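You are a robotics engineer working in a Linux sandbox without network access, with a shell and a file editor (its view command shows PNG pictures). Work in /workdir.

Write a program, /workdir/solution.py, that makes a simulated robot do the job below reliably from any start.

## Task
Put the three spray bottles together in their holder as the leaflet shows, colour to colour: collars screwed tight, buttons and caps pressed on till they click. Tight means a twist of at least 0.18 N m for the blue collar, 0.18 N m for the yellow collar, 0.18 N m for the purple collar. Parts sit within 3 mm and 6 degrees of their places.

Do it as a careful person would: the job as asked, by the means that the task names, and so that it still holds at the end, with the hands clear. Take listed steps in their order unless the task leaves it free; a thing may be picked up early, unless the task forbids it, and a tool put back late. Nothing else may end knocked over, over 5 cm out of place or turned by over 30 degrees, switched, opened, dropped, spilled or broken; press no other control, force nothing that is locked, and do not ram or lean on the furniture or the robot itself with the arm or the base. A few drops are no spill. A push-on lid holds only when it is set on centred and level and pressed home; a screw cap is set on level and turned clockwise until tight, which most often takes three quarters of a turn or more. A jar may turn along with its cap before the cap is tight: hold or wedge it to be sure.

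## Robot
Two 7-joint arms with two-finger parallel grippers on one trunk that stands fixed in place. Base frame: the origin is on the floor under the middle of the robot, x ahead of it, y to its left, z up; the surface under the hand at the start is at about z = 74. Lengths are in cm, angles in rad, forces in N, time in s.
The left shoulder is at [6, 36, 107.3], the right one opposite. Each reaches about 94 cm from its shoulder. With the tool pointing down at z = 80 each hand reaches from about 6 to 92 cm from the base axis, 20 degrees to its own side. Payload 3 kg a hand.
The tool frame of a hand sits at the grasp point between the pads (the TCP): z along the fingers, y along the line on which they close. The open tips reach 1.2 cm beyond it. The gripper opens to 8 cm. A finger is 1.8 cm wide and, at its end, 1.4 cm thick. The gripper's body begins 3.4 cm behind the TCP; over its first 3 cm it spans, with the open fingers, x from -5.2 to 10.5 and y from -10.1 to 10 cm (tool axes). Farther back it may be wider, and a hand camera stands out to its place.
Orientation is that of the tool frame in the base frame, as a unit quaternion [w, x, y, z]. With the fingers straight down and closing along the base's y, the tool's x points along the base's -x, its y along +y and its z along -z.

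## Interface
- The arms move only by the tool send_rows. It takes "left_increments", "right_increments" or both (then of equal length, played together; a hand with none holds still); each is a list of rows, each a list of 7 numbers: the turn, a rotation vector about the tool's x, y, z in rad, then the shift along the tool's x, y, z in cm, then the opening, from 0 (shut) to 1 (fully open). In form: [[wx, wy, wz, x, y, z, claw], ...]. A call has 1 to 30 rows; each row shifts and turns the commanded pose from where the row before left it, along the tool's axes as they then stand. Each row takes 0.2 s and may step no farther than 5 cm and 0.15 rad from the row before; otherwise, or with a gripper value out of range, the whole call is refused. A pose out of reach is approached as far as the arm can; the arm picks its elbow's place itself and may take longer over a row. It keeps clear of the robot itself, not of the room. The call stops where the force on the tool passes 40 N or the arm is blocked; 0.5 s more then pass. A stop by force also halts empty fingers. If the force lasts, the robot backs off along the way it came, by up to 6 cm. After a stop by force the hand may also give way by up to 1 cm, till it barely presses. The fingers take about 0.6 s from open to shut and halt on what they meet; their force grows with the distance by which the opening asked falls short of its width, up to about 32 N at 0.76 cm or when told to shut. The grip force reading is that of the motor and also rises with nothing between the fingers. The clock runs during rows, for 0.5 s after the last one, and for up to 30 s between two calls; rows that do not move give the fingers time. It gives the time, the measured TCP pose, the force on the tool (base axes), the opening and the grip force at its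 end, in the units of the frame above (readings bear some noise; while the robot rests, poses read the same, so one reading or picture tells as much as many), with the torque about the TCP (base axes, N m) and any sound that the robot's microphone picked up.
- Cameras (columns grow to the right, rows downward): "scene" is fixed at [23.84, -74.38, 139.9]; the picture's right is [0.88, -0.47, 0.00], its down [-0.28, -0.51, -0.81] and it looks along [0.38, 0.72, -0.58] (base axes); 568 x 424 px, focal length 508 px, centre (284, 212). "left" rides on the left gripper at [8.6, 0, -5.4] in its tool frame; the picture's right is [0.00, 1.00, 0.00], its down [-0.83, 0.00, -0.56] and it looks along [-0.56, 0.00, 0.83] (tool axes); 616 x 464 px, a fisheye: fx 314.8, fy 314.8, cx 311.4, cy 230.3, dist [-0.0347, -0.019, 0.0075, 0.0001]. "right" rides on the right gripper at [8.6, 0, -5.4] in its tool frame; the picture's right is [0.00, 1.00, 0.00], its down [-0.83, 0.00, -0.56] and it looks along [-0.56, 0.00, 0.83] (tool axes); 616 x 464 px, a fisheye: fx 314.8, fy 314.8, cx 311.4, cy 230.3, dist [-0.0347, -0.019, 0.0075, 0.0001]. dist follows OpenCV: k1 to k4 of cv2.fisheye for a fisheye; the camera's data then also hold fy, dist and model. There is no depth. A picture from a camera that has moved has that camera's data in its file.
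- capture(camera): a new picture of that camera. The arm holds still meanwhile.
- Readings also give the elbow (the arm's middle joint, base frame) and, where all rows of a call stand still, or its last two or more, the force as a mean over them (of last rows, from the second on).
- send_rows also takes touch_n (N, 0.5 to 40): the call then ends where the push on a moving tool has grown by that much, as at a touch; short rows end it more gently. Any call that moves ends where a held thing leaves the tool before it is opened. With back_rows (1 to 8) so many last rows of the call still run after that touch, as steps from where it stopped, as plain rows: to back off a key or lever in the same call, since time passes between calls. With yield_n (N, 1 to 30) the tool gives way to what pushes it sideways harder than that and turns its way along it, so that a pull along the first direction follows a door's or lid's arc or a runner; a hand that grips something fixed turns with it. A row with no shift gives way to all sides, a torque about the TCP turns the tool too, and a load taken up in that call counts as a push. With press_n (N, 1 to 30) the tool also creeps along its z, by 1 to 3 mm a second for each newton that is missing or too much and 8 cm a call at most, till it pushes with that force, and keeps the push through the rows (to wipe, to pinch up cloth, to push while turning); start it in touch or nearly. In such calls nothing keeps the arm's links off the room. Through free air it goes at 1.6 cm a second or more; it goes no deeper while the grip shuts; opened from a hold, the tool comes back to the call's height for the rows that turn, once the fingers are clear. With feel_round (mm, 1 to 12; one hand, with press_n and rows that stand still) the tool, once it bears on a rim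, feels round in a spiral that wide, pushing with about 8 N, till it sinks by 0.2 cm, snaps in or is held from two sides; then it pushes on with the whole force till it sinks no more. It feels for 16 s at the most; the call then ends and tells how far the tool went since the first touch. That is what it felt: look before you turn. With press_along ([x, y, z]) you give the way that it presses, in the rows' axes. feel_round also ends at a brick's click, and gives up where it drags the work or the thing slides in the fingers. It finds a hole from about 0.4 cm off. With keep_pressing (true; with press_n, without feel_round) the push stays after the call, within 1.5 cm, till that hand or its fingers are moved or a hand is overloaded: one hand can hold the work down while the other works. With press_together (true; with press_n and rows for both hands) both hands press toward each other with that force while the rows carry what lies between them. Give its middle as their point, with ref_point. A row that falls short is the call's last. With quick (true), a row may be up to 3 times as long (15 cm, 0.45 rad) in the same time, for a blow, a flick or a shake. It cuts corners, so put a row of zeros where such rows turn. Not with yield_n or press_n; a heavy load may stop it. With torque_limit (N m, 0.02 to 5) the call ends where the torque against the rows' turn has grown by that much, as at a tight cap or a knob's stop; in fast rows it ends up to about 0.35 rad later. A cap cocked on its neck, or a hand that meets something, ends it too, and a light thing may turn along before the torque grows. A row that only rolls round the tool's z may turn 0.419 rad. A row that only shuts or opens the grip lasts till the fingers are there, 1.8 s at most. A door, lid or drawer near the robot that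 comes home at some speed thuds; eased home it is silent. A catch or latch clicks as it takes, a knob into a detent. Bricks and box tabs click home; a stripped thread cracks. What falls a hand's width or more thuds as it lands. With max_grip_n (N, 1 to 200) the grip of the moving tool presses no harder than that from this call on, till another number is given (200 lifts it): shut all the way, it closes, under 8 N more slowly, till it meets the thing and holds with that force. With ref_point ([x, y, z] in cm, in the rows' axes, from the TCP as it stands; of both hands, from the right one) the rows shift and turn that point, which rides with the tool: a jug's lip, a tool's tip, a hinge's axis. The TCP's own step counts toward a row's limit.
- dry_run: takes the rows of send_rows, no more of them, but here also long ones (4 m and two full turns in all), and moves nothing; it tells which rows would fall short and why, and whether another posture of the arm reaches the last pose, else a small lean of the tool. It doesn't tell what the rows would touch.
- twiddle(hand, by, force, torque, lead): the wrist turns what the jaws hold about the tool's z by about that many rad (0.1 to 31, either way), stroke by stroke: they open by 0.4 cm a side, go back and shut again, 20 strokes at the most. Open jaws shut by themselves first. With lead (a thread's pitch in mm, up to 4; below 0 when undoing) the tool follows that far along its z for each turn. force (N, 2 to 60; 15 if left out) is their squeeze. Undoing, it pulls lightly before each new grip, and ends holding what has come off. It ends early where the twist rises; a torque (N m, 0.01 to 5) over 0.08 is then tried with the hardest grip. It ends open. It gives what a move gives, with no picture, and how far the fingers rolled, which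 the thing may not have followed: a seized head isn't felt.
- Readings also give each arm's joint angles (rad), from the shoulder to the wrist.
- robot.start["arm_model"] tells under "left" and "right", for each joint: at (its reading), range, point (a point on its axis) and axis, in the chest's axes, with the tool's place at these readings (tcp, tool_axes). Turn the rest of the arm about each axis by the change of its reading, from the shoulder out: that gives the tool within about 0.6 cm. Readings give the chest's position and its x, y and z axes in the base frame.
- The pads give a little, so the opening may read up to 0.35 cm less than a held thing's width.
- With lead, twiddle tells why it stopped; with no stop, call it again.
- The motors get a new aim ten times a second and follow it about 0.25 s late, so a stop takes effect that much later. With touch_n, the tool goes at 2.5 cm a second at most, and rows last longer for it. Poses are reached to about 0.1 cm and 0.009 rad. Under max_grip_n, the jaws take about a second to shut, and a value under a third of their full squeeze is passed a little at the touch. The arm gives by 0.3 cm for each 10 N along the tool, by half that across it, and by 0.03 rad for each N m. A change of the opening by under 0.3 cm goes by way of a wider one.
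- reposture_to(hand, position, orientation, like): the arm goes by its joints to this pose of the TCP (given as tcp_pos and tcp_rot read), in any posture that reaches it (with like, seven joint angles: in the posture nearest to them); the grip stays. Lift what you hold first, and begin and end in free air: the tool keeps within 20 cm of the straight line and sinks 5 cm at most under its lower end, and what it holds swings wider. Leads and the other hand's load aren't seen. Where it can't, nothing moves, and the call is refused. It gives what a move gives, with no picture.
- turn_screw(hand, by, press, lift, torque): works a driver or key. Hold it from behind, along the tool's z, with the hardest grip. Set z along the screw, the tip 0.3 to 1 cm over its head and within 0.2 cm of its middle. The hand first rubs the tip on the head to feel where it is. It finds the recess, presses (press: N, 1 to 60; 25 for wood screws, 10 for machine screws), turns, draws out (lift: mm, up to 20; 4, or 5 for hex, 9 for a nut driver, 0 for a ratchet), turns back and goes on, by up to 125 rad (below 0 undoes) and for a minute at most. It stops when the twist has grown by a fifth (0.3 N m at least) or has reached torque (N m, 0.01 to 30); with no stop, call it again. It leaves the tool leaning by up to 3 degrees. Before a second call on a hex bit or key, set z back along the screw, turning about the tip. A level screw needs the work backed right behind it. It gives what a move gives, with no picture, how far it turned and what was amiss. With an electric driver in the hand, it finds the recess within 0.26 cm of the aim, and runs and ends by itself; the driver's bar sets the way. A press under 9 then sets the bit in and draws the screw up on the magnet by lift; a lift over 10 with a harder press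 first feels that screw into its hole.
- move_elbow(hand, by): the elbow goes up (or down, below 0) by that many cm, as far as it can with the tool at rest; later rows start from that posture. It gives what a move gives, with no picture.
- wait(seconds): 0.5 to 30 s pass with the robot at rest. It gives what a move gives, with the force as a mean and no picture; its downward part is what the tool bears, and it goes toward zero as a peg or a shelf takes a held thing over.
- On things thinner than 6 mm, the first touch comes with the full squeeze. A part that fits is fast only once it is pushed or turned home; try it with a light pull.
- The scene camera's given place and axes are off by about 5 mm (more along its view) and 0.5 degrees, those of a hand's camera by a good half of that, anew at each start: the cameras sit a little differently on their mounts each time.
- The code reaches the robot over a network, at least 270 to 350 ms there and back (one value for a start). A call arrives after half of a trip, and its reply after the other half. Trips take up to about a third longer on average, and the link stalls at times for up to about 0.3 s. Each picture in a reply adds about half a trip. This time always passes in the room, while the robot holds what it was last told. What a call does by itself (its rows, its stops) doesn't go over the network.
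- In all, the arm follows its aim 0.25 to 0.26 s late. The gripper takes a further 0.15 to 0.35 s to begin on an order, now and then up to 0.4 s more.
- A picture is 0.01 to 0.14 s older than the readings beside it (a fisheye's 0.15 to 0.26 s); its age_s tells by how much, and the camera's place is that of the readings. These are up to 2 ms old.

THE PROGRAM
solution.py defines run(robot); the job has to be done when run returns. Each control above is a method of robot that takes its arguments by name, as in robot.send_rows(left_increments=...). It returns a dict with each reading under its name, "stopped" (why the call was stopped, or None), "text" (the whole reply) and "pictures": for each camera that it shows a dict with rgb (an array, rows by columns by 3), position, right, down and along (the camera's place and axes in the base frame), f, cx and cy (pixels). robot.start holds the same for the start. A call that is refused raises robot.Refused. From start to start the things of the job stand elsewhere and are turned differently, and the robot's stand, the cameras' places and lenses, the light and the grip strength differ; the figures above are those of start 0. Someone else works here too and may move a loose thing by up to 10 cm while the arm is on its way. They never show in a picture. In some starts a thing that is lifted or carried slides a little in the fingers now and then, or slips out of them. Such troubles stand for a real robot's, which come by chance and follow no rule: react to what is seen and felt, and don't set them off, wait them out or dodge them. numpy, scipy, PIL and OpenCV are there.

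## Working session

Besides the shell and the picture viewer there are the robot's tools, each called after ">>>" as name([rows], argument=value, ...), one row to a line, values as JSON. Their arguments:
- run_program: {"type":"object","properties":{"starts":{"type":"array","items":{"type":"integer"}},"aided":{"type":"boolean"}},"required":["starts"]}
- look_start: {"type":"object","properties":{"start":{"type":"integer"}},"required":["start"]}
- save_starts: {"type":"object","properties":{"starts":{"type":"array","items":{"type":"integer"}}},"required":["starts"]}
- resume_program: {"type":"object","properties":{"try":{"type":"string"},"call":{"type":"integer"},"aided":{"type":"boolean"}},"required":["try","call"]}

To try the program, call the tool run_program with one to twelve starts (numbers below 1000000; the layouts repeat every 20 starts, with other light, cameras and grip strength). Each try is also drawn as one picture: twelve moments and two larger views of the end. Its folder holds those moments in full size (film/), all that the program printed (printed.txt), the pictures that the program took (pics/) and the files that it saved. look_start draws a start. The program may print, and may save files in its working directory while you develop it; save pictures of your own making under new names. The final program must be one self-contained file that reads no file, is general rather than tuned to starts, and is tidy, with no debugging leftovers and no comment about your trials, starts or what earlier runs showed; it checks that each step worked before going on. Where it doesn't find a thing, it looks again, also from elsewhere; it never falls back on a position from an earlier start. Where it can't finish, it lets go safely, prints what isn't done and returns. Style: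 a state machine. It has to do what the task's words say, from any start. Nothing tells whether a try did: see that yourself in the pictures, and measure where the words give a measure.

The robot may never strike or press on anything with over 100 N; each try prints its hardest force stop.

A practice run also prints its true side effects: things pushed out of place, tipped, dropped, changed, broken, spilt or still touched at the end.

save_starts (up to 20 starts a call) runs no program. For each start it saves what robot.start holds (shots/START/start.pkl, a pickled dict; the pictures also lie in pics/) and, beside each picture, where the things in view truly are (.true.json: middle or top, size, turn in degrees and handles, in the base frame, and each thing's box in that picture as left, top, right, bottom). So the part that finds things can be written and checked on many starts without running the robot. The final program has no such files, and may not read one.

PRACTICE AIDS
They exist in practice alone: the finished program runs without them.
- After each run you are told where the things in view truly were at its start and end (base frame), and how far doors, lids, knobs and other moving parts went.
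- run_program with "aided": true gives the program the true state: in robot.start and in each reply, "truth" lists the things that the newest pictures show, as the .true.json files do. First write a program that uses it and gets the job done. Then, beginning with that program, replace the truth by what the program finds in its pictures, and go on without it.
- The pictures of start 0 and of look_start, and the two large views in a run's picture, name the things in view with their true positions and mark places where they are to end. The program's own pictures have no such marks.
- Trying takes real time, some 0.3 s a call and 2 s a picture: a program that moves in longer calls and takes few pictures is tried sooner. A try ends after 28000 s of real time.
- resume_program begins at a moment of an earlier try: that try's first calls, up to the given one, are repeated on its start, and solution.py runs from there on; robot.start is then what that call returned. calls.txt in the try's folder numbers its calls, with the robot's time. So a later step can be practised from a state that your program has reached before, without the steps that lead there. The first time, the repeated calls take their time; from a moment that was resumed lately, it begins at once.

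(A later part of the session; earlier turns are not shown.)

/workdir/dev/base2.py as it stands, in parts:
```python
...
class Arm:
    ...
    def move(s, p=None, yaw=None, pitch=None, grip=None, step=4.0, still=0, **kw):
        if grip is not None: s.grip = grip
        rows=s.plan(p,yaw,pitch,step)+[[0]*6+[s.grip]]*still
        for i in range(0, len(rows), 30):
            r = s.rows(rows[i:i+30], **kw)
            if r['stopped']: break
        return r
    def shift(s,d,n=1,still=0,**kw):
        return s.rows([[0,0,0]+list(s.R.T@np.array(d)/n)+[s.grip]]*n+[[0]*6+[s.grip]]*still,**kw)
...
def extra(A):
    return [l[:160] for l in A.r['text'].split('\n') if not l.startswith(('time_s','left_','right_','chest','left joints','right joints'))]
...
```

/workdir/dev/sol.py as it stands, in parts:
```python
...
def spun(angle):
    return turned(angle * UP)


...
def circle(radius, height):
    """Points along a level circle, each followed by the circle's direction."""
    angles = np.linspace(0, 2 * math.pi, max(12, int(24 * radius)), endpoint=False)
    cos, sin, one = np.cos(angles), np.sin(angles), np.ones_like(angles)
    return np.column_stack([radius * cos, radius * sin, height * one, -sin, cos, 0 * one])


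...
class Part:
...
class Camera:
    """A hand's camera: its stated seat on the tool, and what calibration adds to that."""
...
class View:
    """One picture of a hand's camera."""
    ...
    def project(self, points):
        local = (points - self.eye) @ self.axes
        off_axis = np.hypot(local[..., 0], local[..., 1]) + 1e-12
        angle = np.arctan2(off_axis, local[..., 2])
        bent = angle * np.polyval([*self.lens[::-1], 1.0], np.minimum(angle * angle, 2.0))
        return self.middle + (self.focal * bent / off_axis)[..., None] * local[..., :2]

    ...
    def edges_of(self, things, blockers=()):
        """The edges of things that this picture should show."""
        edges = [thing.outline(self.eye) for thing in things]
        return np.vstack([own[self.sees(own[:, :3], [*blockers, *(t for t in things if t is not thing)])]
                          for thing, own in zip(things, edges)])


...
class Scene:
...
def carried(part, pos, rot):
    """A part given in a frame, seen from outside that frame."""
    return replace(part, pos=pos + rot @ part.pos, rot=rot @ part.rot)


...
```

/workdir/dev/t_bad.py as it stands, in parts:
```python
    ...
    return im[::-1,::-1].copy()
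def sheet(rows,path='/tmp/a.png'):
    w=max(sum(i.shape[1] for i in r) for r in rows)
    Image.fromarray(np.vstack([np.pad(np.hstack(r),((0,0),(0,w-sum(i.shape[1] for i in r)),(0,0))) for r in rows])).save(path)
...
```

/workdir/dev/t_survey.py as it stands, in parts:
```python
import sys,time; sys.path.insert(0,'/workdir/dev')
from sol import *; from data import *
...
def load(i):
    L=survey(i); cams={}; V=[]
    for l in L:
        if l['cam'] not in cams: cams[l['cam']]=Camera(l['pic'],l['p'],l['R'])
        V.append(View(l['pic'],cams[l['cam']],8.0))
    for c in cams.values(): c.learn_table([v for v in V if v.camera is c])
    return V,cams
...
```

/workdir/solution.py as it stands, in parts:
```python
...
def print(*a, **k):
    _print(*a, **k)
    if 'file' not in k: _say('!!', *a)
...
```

```bash
cd /workdir; grep -v '^   [lr][0-9]\|look #' runs/012_start3/trace.txt | cut -c1-170 | head -70; grep -A42 '^SEAT' runs/012_start3/trace.txt | cut -c1-170
```

```text
SURVEY [('bottle', 'blue')] cpu 1
CALIBRATE [('bottle', 'blue')] cpu 6
   calib 8 [-0.09 -0.07  0.53] [-2.31  3.61  1.01] [ 43.82 -12.    77.19] -0.0015 0.99
   calib 8 [-0.24 -0.13 -0.23] [-6.05  3.06 -7.22] [ 43.8  -12.    77.19] -0.0011 0.98
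MAP [('bottle', 'blue')] cpu 9
   find blue bottle [51.7  -7.19] 0.88 [ 58.56 -25.43] 0.18 [ 36.12 -13.89] 0.14 [68.72 67.62] 0.00
   find yellow bottle [ 59.11 -20.28] 0.90 [ 33.87 -49.76] 0.19 [ 34.29 -42.41] 0.08 [30.35 43.48] 0.07
   find purple bottle [38.93 10.39] 0.79 [29.83  6.09] 0.09 [ 37.55 -23.51] 0.09 [34.31  5.54] 0.07
   sight pump [ 51.85 -42.    83.7 ] score 0.79
   sight pump [ 50.59 -36.63  83.7 ] score 0.87
   sight pump [ 49.36 -31.31  83.7 ] score 0.90
   find blue collar [ 35.87 -13.23] 0.86 [ 61.6  -30.24] 0.31 [60.   66.98] 0.19
   find yellow collar [31.52  1.61] 0.88 [ 33.05 -51.52] 0.45 [51.38 47.18] 0.31 [35.18 50.45] 0.28
   find purple collar [27.33 11.24] 0.92 [ 38.56 -28.44] 0.34 [38.61  8.36] 0.23 [40.58 12.01] 0.15
   find white button [ 54.05 -48.9 ] 0.93 [ 39.71 -43.17] 0.92 [ 25.06 -52.6 ] 0.89 [99.91  0.84] 0.87 [84.78  3.23] 0.58
   find blue cap [ 61.34 -30.2 ] 0.95 [52.8 -5.6] 0.54 [58.5  68.16] 0.18 [ 49.47 -10.44] 0.00
   find yellow cap [ 32.93 -51.29] 0.97 [ 58.3 -18.7] 0.39 [51.24 46.92] 0.29
   find purple cap [ 38.36 -28.26] 0.93 [38.98 12.2 ] 0.57 [38.78  8.73] 0.39
CHOOSE [('bottle', 'blue')] cpu 21
   best_plan blue bottle [51.7  -7.19 74.  ] cost 0.06 left yaw -0.70 pitch 0.0
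APPROACH [('bottle', 'blue')] cpu 21
   sight blue bottle [51.66 -7.15 74.  ] score 0.68
   resight 0.07780545310860862 [51.66 -7.15 74.  ] -0.69
GRASP [('bottle', 'blue')] cpu 22
   sight blue bottle [51.66 -7.15 74.  ] score 0.00
   resight None [51.66 -7.15 74.  ] -0.69
!! the blue bottle is not where it was seen
SEARCH [('bottle', 'blue')] cpu 22
   find blue bottle [ 57.39 -25.8 ] 0.35 [64.82 -3.48] 0.05
   find blue bottle [51.72 -7.13] 0.76 [ 38.89 -13.06] 0.32 [ 57.39 -25.8 ] 0.25 [ 60.74 -22.15] 0.25
CHOOSE [('bottle', 'blue')] cpu 23
   best_plan blue bottle [51.72 -7.13 74.  ] cost 0.04 right yaw 0.88 pitch 0.0
APPROACH [('bottle', 'blue')] cpu 23
   sight blue bottle [51.73 -7.08 74.  ] score 0.89
   resight 0.06676359154837046 [51.73 -7.08 74.  ] 0.88
GRASP [('bottle', 'blue')] cpu 23
   sight blue bottle [51.73 -7.08 74.  ] score 0.00
   resight None [51.73 -7.08 74.  ] 0.88
!! the blue bottle is not where it was seen
SEARCH [('bottle', 'blue')] cpu 23
   find blue bottle [ 38.94 -13.11] 0.42 [ 57.55 -25.91] 0.36 [64.94 -3.46] 0.05
   find blue bottle [51.69 -7.17] 0.89 [ 60.97 -24.4 ] 0.33 [ 38.97 -13.08] 0.26 [ 57.52 -25.92] 0.23
CHOOSE [('bottle', 'blue')] cpu 24
   best_plan blue bottle [51.69 -7.17 74.  ] cost 0.04 right yaw 0.89 pitch 0.0
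APPROACH [('bottle', 'blue')] cpu 24
   sight blue bottle [51.75 -7.09 74.  ] score 0.92
   resight 0.116823757673344 [51.75 -7.09 74.  ] -0.69
GRASP [('bottle', 'blue')] cpu 24
   sight blue bottle [51.75 -7.09 74.  ] score 0.00
   resight None [51.75 -7.09 74.  ] -0.69
!! the blue bottle is not where it was seen
SEARCH [('bottle', 'blue')] cpu 25
   find blue bottle [ 57.48 -25.82] 0.35 [64.9  -3.47] 0.04
   find blue bottle [51.69 -7.18] 0.85 [ 60.97 -24.37] 0.33 [ 38.97 -13.06] 0.30 [ 57.46 -25.82] 0.22
CHOOSE [('bottle', 'blue')] cpu 25
   best_plan blue bottle [51.69 -7.18 74.  ] cost 0.04 right yaw 0.89 pitch 0.0
APPROACH [('bottle', 'blue')] cpu 25
   sight blue bottle [51.71 -7.13 74.  ] score 0.78
   resight 0.06042019579956314 [51.71 -7.13 74.  ] -0.69
GRASP [('bottle', 'blue')] cpu 25
   sight blue bottle [51.82 -6.99 74.  ] score 0.78
   resight 0.22514378812002314 [51.82 -6.99 74.  ] -0.67
CARRY [('bottle', 'blue')] cpu 26
SEAT [('bottle', 'blue')] cpu 26
   sight_held [43.65 -3.52 78.6 ] tilt 0.005 sup 0.57 inhand [-0.02  0.02  6.23] ref [-0.02 -0.    6.23]
   sight_target [43.82 -3.47 74.8 ] sup 0.90 err [ 0.18  0.05 -3.8 ]
   sight_held [43.91 -3.38 77.65] tilt 0.009 sup 0.76 inhand [-0.    0.    6.22] ref [-0.02 -0.    6.23]
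   sight_target [43.78 -3.45 74.8 ] sup 0.90 err [-0.13 -0.07 -2.85]
   sight_held [43.74 -3.53 77.6 ] tilt 0.009 sup 0.74 inhand [-0.    0.01  6.22] ref [-0.02 -0.    6.23]
   sight_target [43.77 -3.48 74.8 ] sup 0.85 err [ 0.03  0.05 -2.8 ]
SEAT [('bottle', 'blue')] cpu 26
   look #31 call 82
   sight_held [43.65 -3.52 78.6 ] tilt 0.005 sup 0.57 inhand [-0.02  0.02  6.23] ref [-0.02 -0.    6.23]
   sight_target [43.82 -3.47 74.8 ] sup 0.90 err [ 0.18  0.05 -3.8 ]
   r83 t=188.3 n=2 p=[43.85 -3.49 83.9 ] y=1.58 pt=-0.01 w=4.13 f=[0.  0.1 0.1] mz=0.02 q35=0.4,-0.3 {'touch_n': 4}
   look #32 call 84
   sight_held [43.91 -3.38 77.65] tilt 0.009 sup 0.76 inhand [-0.    0.    6.22] ref [-0.02 -0.    6.23]
   sight_target [43.78 -3.45 74.8 ] sup 0.90 err [-0.13 -0.07 -2.85]
   r85 t=189.9 n=1 p=[43.68 -3.51 83.83] y=1.58 pt=0.00 w=4.13 f=[-0.1 -0.7 -0.3] mz=0.02 q35=0.4,-0.3 {'touch_n': 4}
   look #33 call 86
   sight_held [43.74 -3.53 77.6 ] tilt 0.009 sup 0.74 inhand [-0.    0.01  6.22] ref [-0.02 -0.    6.23]
   sight_target [43.77 -3.48 74.8 ] sup 0.85 err [ 0.03  0.05 -2.8 ]
   r87 t=191.6 n=1 p=[43.77 -3.56 83.82] y=1.58 pt=-0.01 w=4.13 f=[-0.1  0.2 -0.6] mz=0.01 q35=0.4,-0.3 {'touch_n': 4}
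   look #34 call 88
   sight_held [43.83 -3.47 77.58] tilt 0.009 sup 0.71 inhand [-0.    0.    6.22] ref [-0.02 -0.    6.23]
   sight_target [43.8  -3.44 74.8 ] sup 0.85 err [-0.03  0.03 -2.78]
   r89 t=193.8 n=7 p=[43.84 -3.47 83.13] y=1.58 pt=-0.01 w=4.13 f=[0.3 1.2 0.2] mz=0.02 q35=0.4,-0.3 {'touch_n': 4} TOUCH
   r90 t=194.9 n=1 p=[43.79 -3.56 83.63] y=1.58 pt=-0.01 w=4.13 f=[ 0.3 -0.1 -0.8] mz=-0.02 q35=0.4,-0.3 
   look #35 call 91
   sight_held [43.84 -3.47 77.4 ] tilt 0.009 sup 0.72 inhand [-0.    0.    6.22] ref [-0.02 -0.    6.23]
   sight_target [43.78 -3.45 74.8 ] sup 0.81 err [-0.06  0.02 -2.6 ]
   r92 t=196.5 n=1 p=[43.67 -3.5  83.82] y=1.58 pt=-0.00 w=4.13 f=[ 0.8  0.9 -1.4] mz=-0.03 q35=0.4,-0.3 {'touch_n': 4}
   look #36 call 93
   sight_held [43.69 -3.45 77.61] tilt 0.004 sup 0.69 inhand [-0.01  0.01  6.22] ref [-0.02 -0.    6.23]
   sight_target [43.79 -3.46 74.8 ] sup 0.85 err [ 0.1  -0.01 -2.81]
   r94 t=198.2 n=1 p=[43.79 -3.44 83.71] y=1.58 pt=-0.01 w=4.13 f=[-0.5  0.3 -0.1] mz=-0.01 q35=0.4,-0.3 {'touch_n': 4}
   look #37 call 95
   sight_held [43.87 -3.4  77.49] tilt 0.009 sup 0.71 inhand [-0.    0.    6.22] ref [-0.02 -0.    6.23]
   sight_target [43.79 -3.48 74.8 ] sup 0.86 err [-0.08 -0.08 -2.69]
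   r96 t=199.9 n=1 p=[43.78 -3.48 83.88] y=1.58 pt=-0.01 w=4.13 f=[-0.4 -1.1  0.2] mz=-0.01 q35=0.4,-0.3 {'touch_n': 4}
   look #38 call 97
   sight_held [43.87 -3.45 77.64] tilt 0.009 sup 0.69 inhand [-0.01  0.01  6.22] ref [-0.02 -0.    6.23]
   sight_target [43.81 -3.47 74.8 ] sup 0.89 err [-0.05 -0.03 -2.84]
   r98 t=201.6 n=1 p=[43.73 -3.59 83.84] y=1.58 pt=-0.01 w=4.13 f=[-0.1  0.8 -1.7] mz=0.01 q35=0.4,-0.3 {'touch_n': 4}
   look #39 call 99
   sight_held [43.8  -3.5  77.62] tilt 0.009 sup 0.72 inhand [-0.01  0.01  6.22] ref [-0.02 -0.    6.23]
   sight_target [43.79 -3.46 74.8 ] sup 0.87 err [-0.02  0.03 -2.82]
   r100 t=203.8 n=7 p=[43.73 -3.47 83.07] y=1.58 pt=-0.01 w=4.13 f=[0.5 1.7 0.9] mz=0.01 q35=0.4,-0.3 {'touch_n': 4} TOUCH
   r101 t=204.9 n=1 p=[43.68 -3.62 83.48] y=1.58 pt=-0.01 w=4.13 f=[0.2 0.7 0.6] mz=-0.01 q35=0.4,-0.3 
   look #40 call 102
   sight_held [43.66 -3.5  77.25] tilt 0.004 sup 0.90 inhand [-0.04  0.03  6.23] ref [-0.02 -0.    6.23]
   sight_target [43.79 -3.45 74.8 ] sup 0.89 err [ 0.12  0.06 -2.45]
   r103 t=206.5 n=1 p=[43.8  -3.51 83.86] y=1.59 pt=-0.00 w=4.13 f=[ 1.3 -0.2 -1.6] mz=0.0 q35=0.4,-0.3 {'touch_n': 4}
```

```bash
cd /workdir; sed -n 85,90p runs/012_start3/calls.txt | cut -c1-150; cp dev/base2.py solution.py; cat >> solution.py <<'E'
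np.set_printoptions(precision=2, suppress=True, linewidth=200)
def run(robot):
    R = Arm(robot,'right'); R.grip=0
    def cam():
        pic=robot.capture(camera='right')['pictures']['right']; return np.array(pic['position'])
    def rv(R0): return Rot.from_matrix(R.R@R0.T).as_rotvec()*1000
    R.shift([0,0,2]); p0=R.p.copy(); R0=R.R.copy(); c=np.zeros(3)
    print('walk'); 
    for d in [(0,0,-.3)]*6+[(0,0,.3)]*6+[(.05,0,0)]*4+[(-.05,0,0)]*4+[(0,.05,0)]*4+[(0,-.05,0)]*4+[(0,0,-.3)]*6:
        R.shift(d); c+=d; print(c,(R.p-p0-c)*10,rv(R0).round(0))
E
```

```text
85 188.6 s capture
86 189.9 s send_rows
87 190.3 s capture
88 191.6 s send_rows
89 192.0 s capture
90 193.8 s send_rows
```

>>> resume_program(try="012_start3", call=87)

```text
start 3: the program ran to its end; ended at 223 s after 35 calls; force stops 0; side effects: spray bottle0 is still touched; picture: runs/013_start3/film.png
truly, at the start (base frame, cm): blue bottle middle [51.7, -7.2, 78.6], turned 50.0 degrees; spray pump middle [49.4, -31.3, 80.9], turned -77.0 degrees; yellow bottle middle [59.1, -20.3, 78.6], turned 39.0 degrees; spray pump middle [50.6, -36.6, 80.9], turned -77.0 degrees; purple bottle middle [38.9, 10.4, 78.6], turned 85.0 degrees; spray pump middle [51.8, -42.0, 80.9], turned -77.0 degrees; blue collar middle [35.9, -13.2, 75.1], turned -55.0 degrees; spray button middle [25.1, -52.6, 74.7], turned -174.0 degrees; blue cap middle [61.3, -30.2, 75.8], turned 43.0 degrees; yellow collar middle [31.5, 1.6, 75.1], turned 40.0 degrees; spray button middle [54.0, -48.9, 74.7], turned 29.0 degrees; yellow cap middle [32.9, -51.3, 75.8], turned -46.0 degrees; purple collar middle [27.3, 11.2, 75.1], turned 134.0 degrees; spray button middle [39.7, -43.2, 74.7], turned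 8.0 degrees; purple cap middle [38.4, -28.3, 75.8], turned -38.0 degrees; pump stand middle [50.6, -36.6, 78.8], turned -77.0 degrees
truly, at the end (base frame, cm): blue bottle middle [43.8, -3.7, 82.4], turned 90.0 degrees; spray pump middle [49.4, -31.3, 80.9], turned -77.0 degrees; yellow bottle middle [59.1, -20.3, 78.6], turned 39.0 degrees; spray pump middle [50.6, -36.6, 80.9], turned -77.0 degrees; purple bottle middle [38.9, 10.4, 78.6], turned 85.0 degrees; spray pump middle [51.8, -42.0, 80.9], turned -77.0 degrees; blue collar middle [35.9, -13.2, 75.1], turned -55.0 degrees; spray button middle [25.1, -52.6, 74.7], turned -174.0 degrees; blue cap middle [61.3, -30.2, 75.8], turned 43.0 degrees; yellow collar middle [31.5, 1.6, 75.1], turned 40.0 degrees; spray button middle [54.0, -48.9, 74.7], turned 29.0 degrees; yellow cap middle [32.9, -51.3, 75.8], turned -46.0 degrees; purple collar middle [27.3, 11.2, 75.1], turned 134.0 degrees; spray button middle [39.7, -43.2, 74.7], turned 8.0 degrees; purple cap middle [38.4, -28.3, 75.8], turned -38.0 degrees; blue sock peg middle [51.4, 49.1, 78.8], turned -90.0 degrees
walk
[ 0.   0.  -0.3] [ 0.9 -0.1  0.9] [ 0. -3. -0.]
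[ 0.   0.  -0.6] [0.1 0.1 1.4] [ 0. -3. -0.]
[ 0.   0.  -0.9] [0.3 1.2 0.7] [ 0. -3. -0.]
[ 0.   0.  -1.2] [0.3 1.  0.6] [ 0. -3. -0.]
[ 0.   0.  -1.5] [0.3 1.2 0.8] [ 0. -3. -0.]
[ 0.   0.  -1.8] [0.3 1.1 0.6] [ 0. -3. -0.]
[ 0.   0.  -1.5] [0.4 1.  0.5] [ 0. -3. -0.]
[ 0.   0.  -1.2] [0.3 1.1 0.2] [ 0. -3. -0.]
[ 0.   0.  -0.9] [ 0.4  1.2 -0.2] [ 0. -3. -0.]
[ 0.   0.  -0.6] [ 0.4  1.1 -0.8] [ 0. -3. -0.]
[ 0.   0.  -0.3] [ 0.2  1.2 -0.5] [ 0. -3. -0.]
[0. 0. 0.] [ 0.1  1.1 -0.3] [ 0. -3. -0.]
[0.05 0.   0.  ] [-0.4  1.2 -0. ] [ 0. -3. -0.]
[0.1 0.  0. ] [ 0.3  1.6 -0.1] [ 0. -3. -0.]
[0.15 0.   0.  ] [0.2 1.3 0.4] [ 0. -3. -0.]
[0.2 0.  0. ] [0.2 2.7 0.3] [ 0. -3. -0.]
[0.15 0.   0.  ] [0.6 2.6 0.3] [ 0. -3. -0.]
[0.1 0.  0. ] [0.6 1.6 1.1] [ 0. -3. -0.]
[0.05 0.   0.  ] [0.1 1.8 1. ] [ 0. -3. -0.]
[0. 0. 0.] [0.7 1.8 1. ] [ 0. -3. -0.]
[0.   0.05 0.  ] [-0.3  1.7  1. ] [ 0. -3. -0.]
[0.  0.1 0. ] [-0.2  1.1  1. ] [ 0. -3. -0.]
[0.   0.15 0.  ] [0.2 1.8 1. ] [ 0. -3. -0.]
[0.  0.2 0. ] [0.1 1.2 0.9] [ 0. -3. -0.]
[0.   0.15 0.  ] [0.2 1.7 0.9] [ 0. -3. -0.]
[0.  0.1 0. ] [0.7 0.9 0.6] [ 0. -3. -0.]
[0.   0.05 0.  ] [0.7 1.5 0.7] [ 0. -3. -0.]
[0. 0. 0.] [0.7 2.  0.7] [ 0. -3. -0.]
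[ 0.   0.  -0.3] [0.2 1.5 1. ] [ 0. -3. -0.]
[ 0.   0.  -0.6] [0.6 1.4 1.6] [ 0. -3. -0.]
[ 0.   0.  -0.9] [ 0.6  1.3 -0. ] [ 0. -3. -0.]
[ 0.   0.  -1.2] [0.7 1.5 1.1] [ 0. -3. -0.]
[ 0.   0.  -1.5] [0.8 1.3 0.9] [ 0. -3. -0.]
[ 0.   0.  -1.8] [0.8 1.2 0.5] [ 0. -3. -0.]
```

```bash
cd /workdir; cp dev/base2.py solution.py; cat >> solution.py <<'E'
np.set_printoptions(precision=2, suppress=True, linewidth=200)
def run(robot):
    R = Arm(robot,'right'); R.grip=0; R.yaw=1.571
    c=np.array([43.80,-3.5,83.7])
    def sh(t):
        e=[l[:150] for l in extra(R) if not l.startswith('stops so')]
        return f"{t} dt={R.r['time_s']-t0:.1f} d={R.p-c} f={R.f} pt={R.pitch:.3f} y={R.yaw:.3f} {e}"
    for meth in ('yield','press','feel'):
      for off in ((0,0),(.12,0),(-.1,.15),(.3,-.1)):
        R.move(c+[*off,0],1.571,0); s=R.p-c; t0=R.r['time_s']
        if meth=='yield': R.shift([0,0,-3],10,touch_n=6,yield_n=1.5)
        if meth=='press': R.shift([0,0,-.4]); R.shift([0,0,0],14,press_n=6)
        if meth=='feel': R.shift([0,0,-.4]); R.shift([0,0,0],2,press_n=8,feel_round=4)
        print(s[:2],sh(meth))
        R.shift([0,0,83.9-R.p[2]],4)
E
```

```text
(no output)
```

>>> resume_program(try="012_start3", call=87)

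```text
start 3: the program ran to its end; ended at 271 s after 44 calls; force stops 0; side effects: spray bottle0 is still touched; picture: runs/014_start3/film.png
truly, at the start (base frame, cm): blue bottle middle [51.7, -7.2, 78.6], turned 50.0 degrees; spray pump middle [49.4, -31.3, 80.9], turned -77.0 degrees; yellow bottle middle [59.1, -20.3, 78.6], turned 39.0 degrees; spray pump middle [50.6, -36.6, 80.9], turned -77.0 degrees; purple bottle middle [38.9, 10.4, 78.6], turned 85.0 degrees; spray pump middle [51.8, -42.0, 80.9], turned -77.0 degrees; blue collar middle [35.9, -13.2, 75.1], turned -55.0 degrees; spray button middle [25.1, -52.6, 74.7], turned -174.0 degrees; blue cap middle [61.3, -30.2, 75.8], turned 43.0 degrees; yellow collar middle [31.5, 1.6, 75.1], turned 40.0 degrees; spray button middle [54.0, -48.9, 74.7], turned 29.0 degrees; yellow cap middle [32.9, -51.3, 75.8], turned -46.0 degrees; purple collar middle [27.3, 11.2, 75.1], turned 134.0 degrees; spray button middle [39.7, -43.2, 74.7], turned 8.0 degrees; purple cap middle [38.4, -28.3, 75.8], turned -38.0 degrees; pump stand middle [50.6, -36.6, 78.8], turned -77.0 degrees
truly, at the end (base frame, cm): blue bottle middle [43.9, -3.5, 82.2], turned 90.0 degrees; spray pump middle [49.4, -31.3, 80.9], turned -77.0 degrees; yellow bottle middle [59.1, -20.3, 78.6], turned 39.0 degrees; spray pump middle [50.6, -36.6, 80.9], turned -77.0 degrees; purple bottle middle [38.9, 10.4, 78.6], turned 85.0 degrees; spray pump middle [51.8, -42.0, 80.9], turned -77.0 degrees; blue collar middle [35.9, -13.2, 75.1], turned -55.0 degrees; spray button middle [25.1, -52.6, 74.7], turned -174.0 degrees; blue cap middle [61.3, -30.2, 75.8], turned 43.0 degrees; yellow collar middle [31.5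, 1.6, 75.1], turned 40.0 degrees; spray button middle [54.0, -48.9, 74.7], turned 29.0 degrees; yellow cap middle [32.9, -51.3, 75.8], turned -46.0 degrees; purple collar middle [27.3, 11.2, 75.1], turned 134.0 degrees; spray button middle [39.7, -43.2, 74.7], turned 8.0 degrees; purple cap middle [38.4, -28.3, 75.8], turned -38.0 degrees; blue sock peg middle [51.4, 49.1, 78.8], turned -90.0 degrees
[ 0.   -0.03] yield dt=1.7 d=[ 0.04  0.12 -0.69] f=[0.4 1.1 0.2] pt=-0.006 y=1.568 ["stopped in row 4 (right hand): the force on the tool changed by as much as was asked; the commanded pose now lies on the row's line, as far along as t"]
[ 0.1  -0.04] yield dt=1.7 d=[ 0.1   0.05 -0.61] f=[-0.2  0.8  0.1] pt=-0.001 y=1.574 ["stopped in row 4 (right hand): the force on the tool changed by as much as was asked; the commanded pose now lies on the row's line, as far along as t"]
[-0.05  0.15] yield dt=3.0 d=[-0.08  0.16 -2.68] f=[ 0.3 -0.4  0.1] pt=-0.001 y=1.574 ["stopped in row 10 (right hand): the force on the tool changed by as much as was asked; the commanded pose now lies on the row's line, as far along as "]
[ 0.36 -0.13] yield dt=1.4 d=[ 0.4  -0.12 -0.31] f=[ 0.3 -0.9 -0.2] pt=-0.001 y=1.574 ["stopped in row 3 (right hand): the force on the tool changed by as much as was asked; the commanded pose now lies on the row's line, as far along as t"]
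[-0.04 -0.06] press dt=4.6 d=[-0.03  0.09 -1.79] f=[-0.4  3.2  0. ] pt=-0.007 y=1.576 []
[0.08 0.07] press dt=5.4 d=[ 0.06  0.14 -0.7 ] f=[-3.8  0.8  6.4] pt=0.004 y=1.574 []
[-0.06  0.18] press dt=4.7 d=[-0.05  0.16 -2.71] f=[-0.1 -0.9  5.2] pt=0.004 y=1.568 []
[ 0.35 -0.11] press dt=4.7 d=[ 0.38 -0.09 -0.34] f=[-1.4 -0.2  4.6] pt=0.001 y=1.565 []
[ 0.07 -0.05] feel dt=6.3 d=[ 0.03  0.15 -2.71] f=[ 1.2 -0.1  0.1] pt=0.006 y=1.574 ['the right tool went since the first touch: [-0.01, 0.06, -2.02]', 'stopped in row 2 (right hand): it sank and bears again, or is held from two sides; the commanded pose is now the measured one']
[0.11 0.02] feel dt=5.9 d=[ 0.04  0.12 -2.7 ] f=[ 0.5  1.4 -0.1] pt=-0.006 y=1.571 ['the right tool went since the first touch: [-0.05, 0.03, -2.01]', 'stopped in row 2 (right hand): it sank and bears again, or is held from two sides; the commanded pose is now the measured one']
[-0.11  0.2 ] feel dt=6.0 d=[-0.03  0.28 -2.71] f=[-0.5  0.7  0.3] pt=0.004 y=1.576 ['the right tool went since the first touch: [0.04, 0.01, -2.0]', 'stopped in row 2 (right hand): it sank and bears again, or is held from two sides; the commanded pose is now the measured one']
[ 0.34 -0.12] feel dt=6.9 d=[ 0.11  0.21 -2.7 ] f=[-0.2 -0.7  0.7] pt=0.006 y=1.574 ['the right tool went since the first touch: [-0.14, 0.21, -2.2]', 'stopped in row 2 (right hand): it sank and bears again, or is held from two sides; the commanded pose is now the measured one']
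```

```bash
cd /workdir; cat > dev/lg.py <<'E'
import sys,pickle,glob; sys.path.insert(0,'/workdir/dev')
import sol
from sol import *
from PIL import Image
np.set_printoptions(precision=2,suppress=True,linewidth=200)
def unplain(x):
    if isinstance(x,tuple) and len(x)==2 and x[0] in('Part','Holder','Stand','Leaflet'): return getattr(sol,x[0])(**x[1])
    if isinstance(x,dict): return {k:unplain(v) for k,v in x.items()}
    if isinstance(x,list): return [unplain(v) for v in x]
    return x
class Log:
    def __init__(s,run):
        s.L=pickle.load(open(glob.glob(f'/workdir/runs/{run}*/log.pkl')[0],'rb')); s.cams={}
        for l in s.L:
            c=s.cams.setdefault(l['cam'],Camera.__new__(Camera)); c.seat_pos,c.seat_rot=l['seat']; c.correction=l['corr']; c.table_tint=l['tint']
    def __len__(s): return len(s.L)
    def __getitem__(s,i):
        l=s.L[i]; p=dict(l['pic']); p['rgb']=cv2.imdecode(p['rgb'],1); v=View(p,s.cams[l['cam']],l['w'])
        v.job=unplain(l['job']); v.scene=Scene(); v.scene.__dict__.update({k:x for k,x in v.job['scene'].items() if x is not None}); v.truth=l['truth']; v.tag=l['tag']; v.n=i; v.l=l
        return v
def crop(v,things,size=None,out=400,blockers=(),gain=1.3,centre=None):
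    uv=v.project(v.edges_of(things,blockers)[:,:3]) if things else np.zeros((0,2))
    if centre is not None: c=v.project(np.array(centre,float))
    elif len(uv): c=(uv.min(0)+uv.max(0))/2
    else: c=v.middle
    size=size or (np.ptp(uv,axis=0).max()/2+15 if len(uv) else 300); s=out/(2*size)
    M=np.array([[s,0,-(c[0]-size)*s],[0,s,-(c[1]-size)*s]])
    im=cv2.warpAffine(np.clip(v.rgb*gain,0,255).astype(np.uint8),M,(out,out),flags=cv2.INTER_CUBIC)
    for p in uv: cv2.circle(im,tuple((M@np.r_[p,1]*16).astype(int).tolist()),18,(255,0,0),-1,cv2.LINE_AA,4)
    im=im[::-1,::-1].copy(); cv2.putText(im,f'{getattr(v,"n","")} {getattr(v,"tag","")}',(3,12),0,.45,(255,255,0)); return im
def sheet(ims,cols=4,path='/tmp/a.png'):
    ims=list(ims); ims+=[ims[0]*0]*(-len(ims)%cols)
    Image.fromarray(np.vstack([np.hstack(ims[i:i+cols]) for i in range(0,len(ims),cols)])).save(path)
E
python3 - <<'E'
import sys; sys.path.insert(0,'/workdir/dev')
from lg import *
L=Log('012'); b=Part('bottle','blue',np.array([51.7,-7.19,74]),spun(np.radians(50)))
ims=[crop(L[i],[b]) for i in (16,17,20,28,29,30)]
for i in (31,34):
    v=L[i]; ims.append(crop(v,[carried(v.job['held'],v.tool_pos,v.tool_rot),v.scene.holder],160))
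sheet(ims)
E
```

```text
(no output)
```

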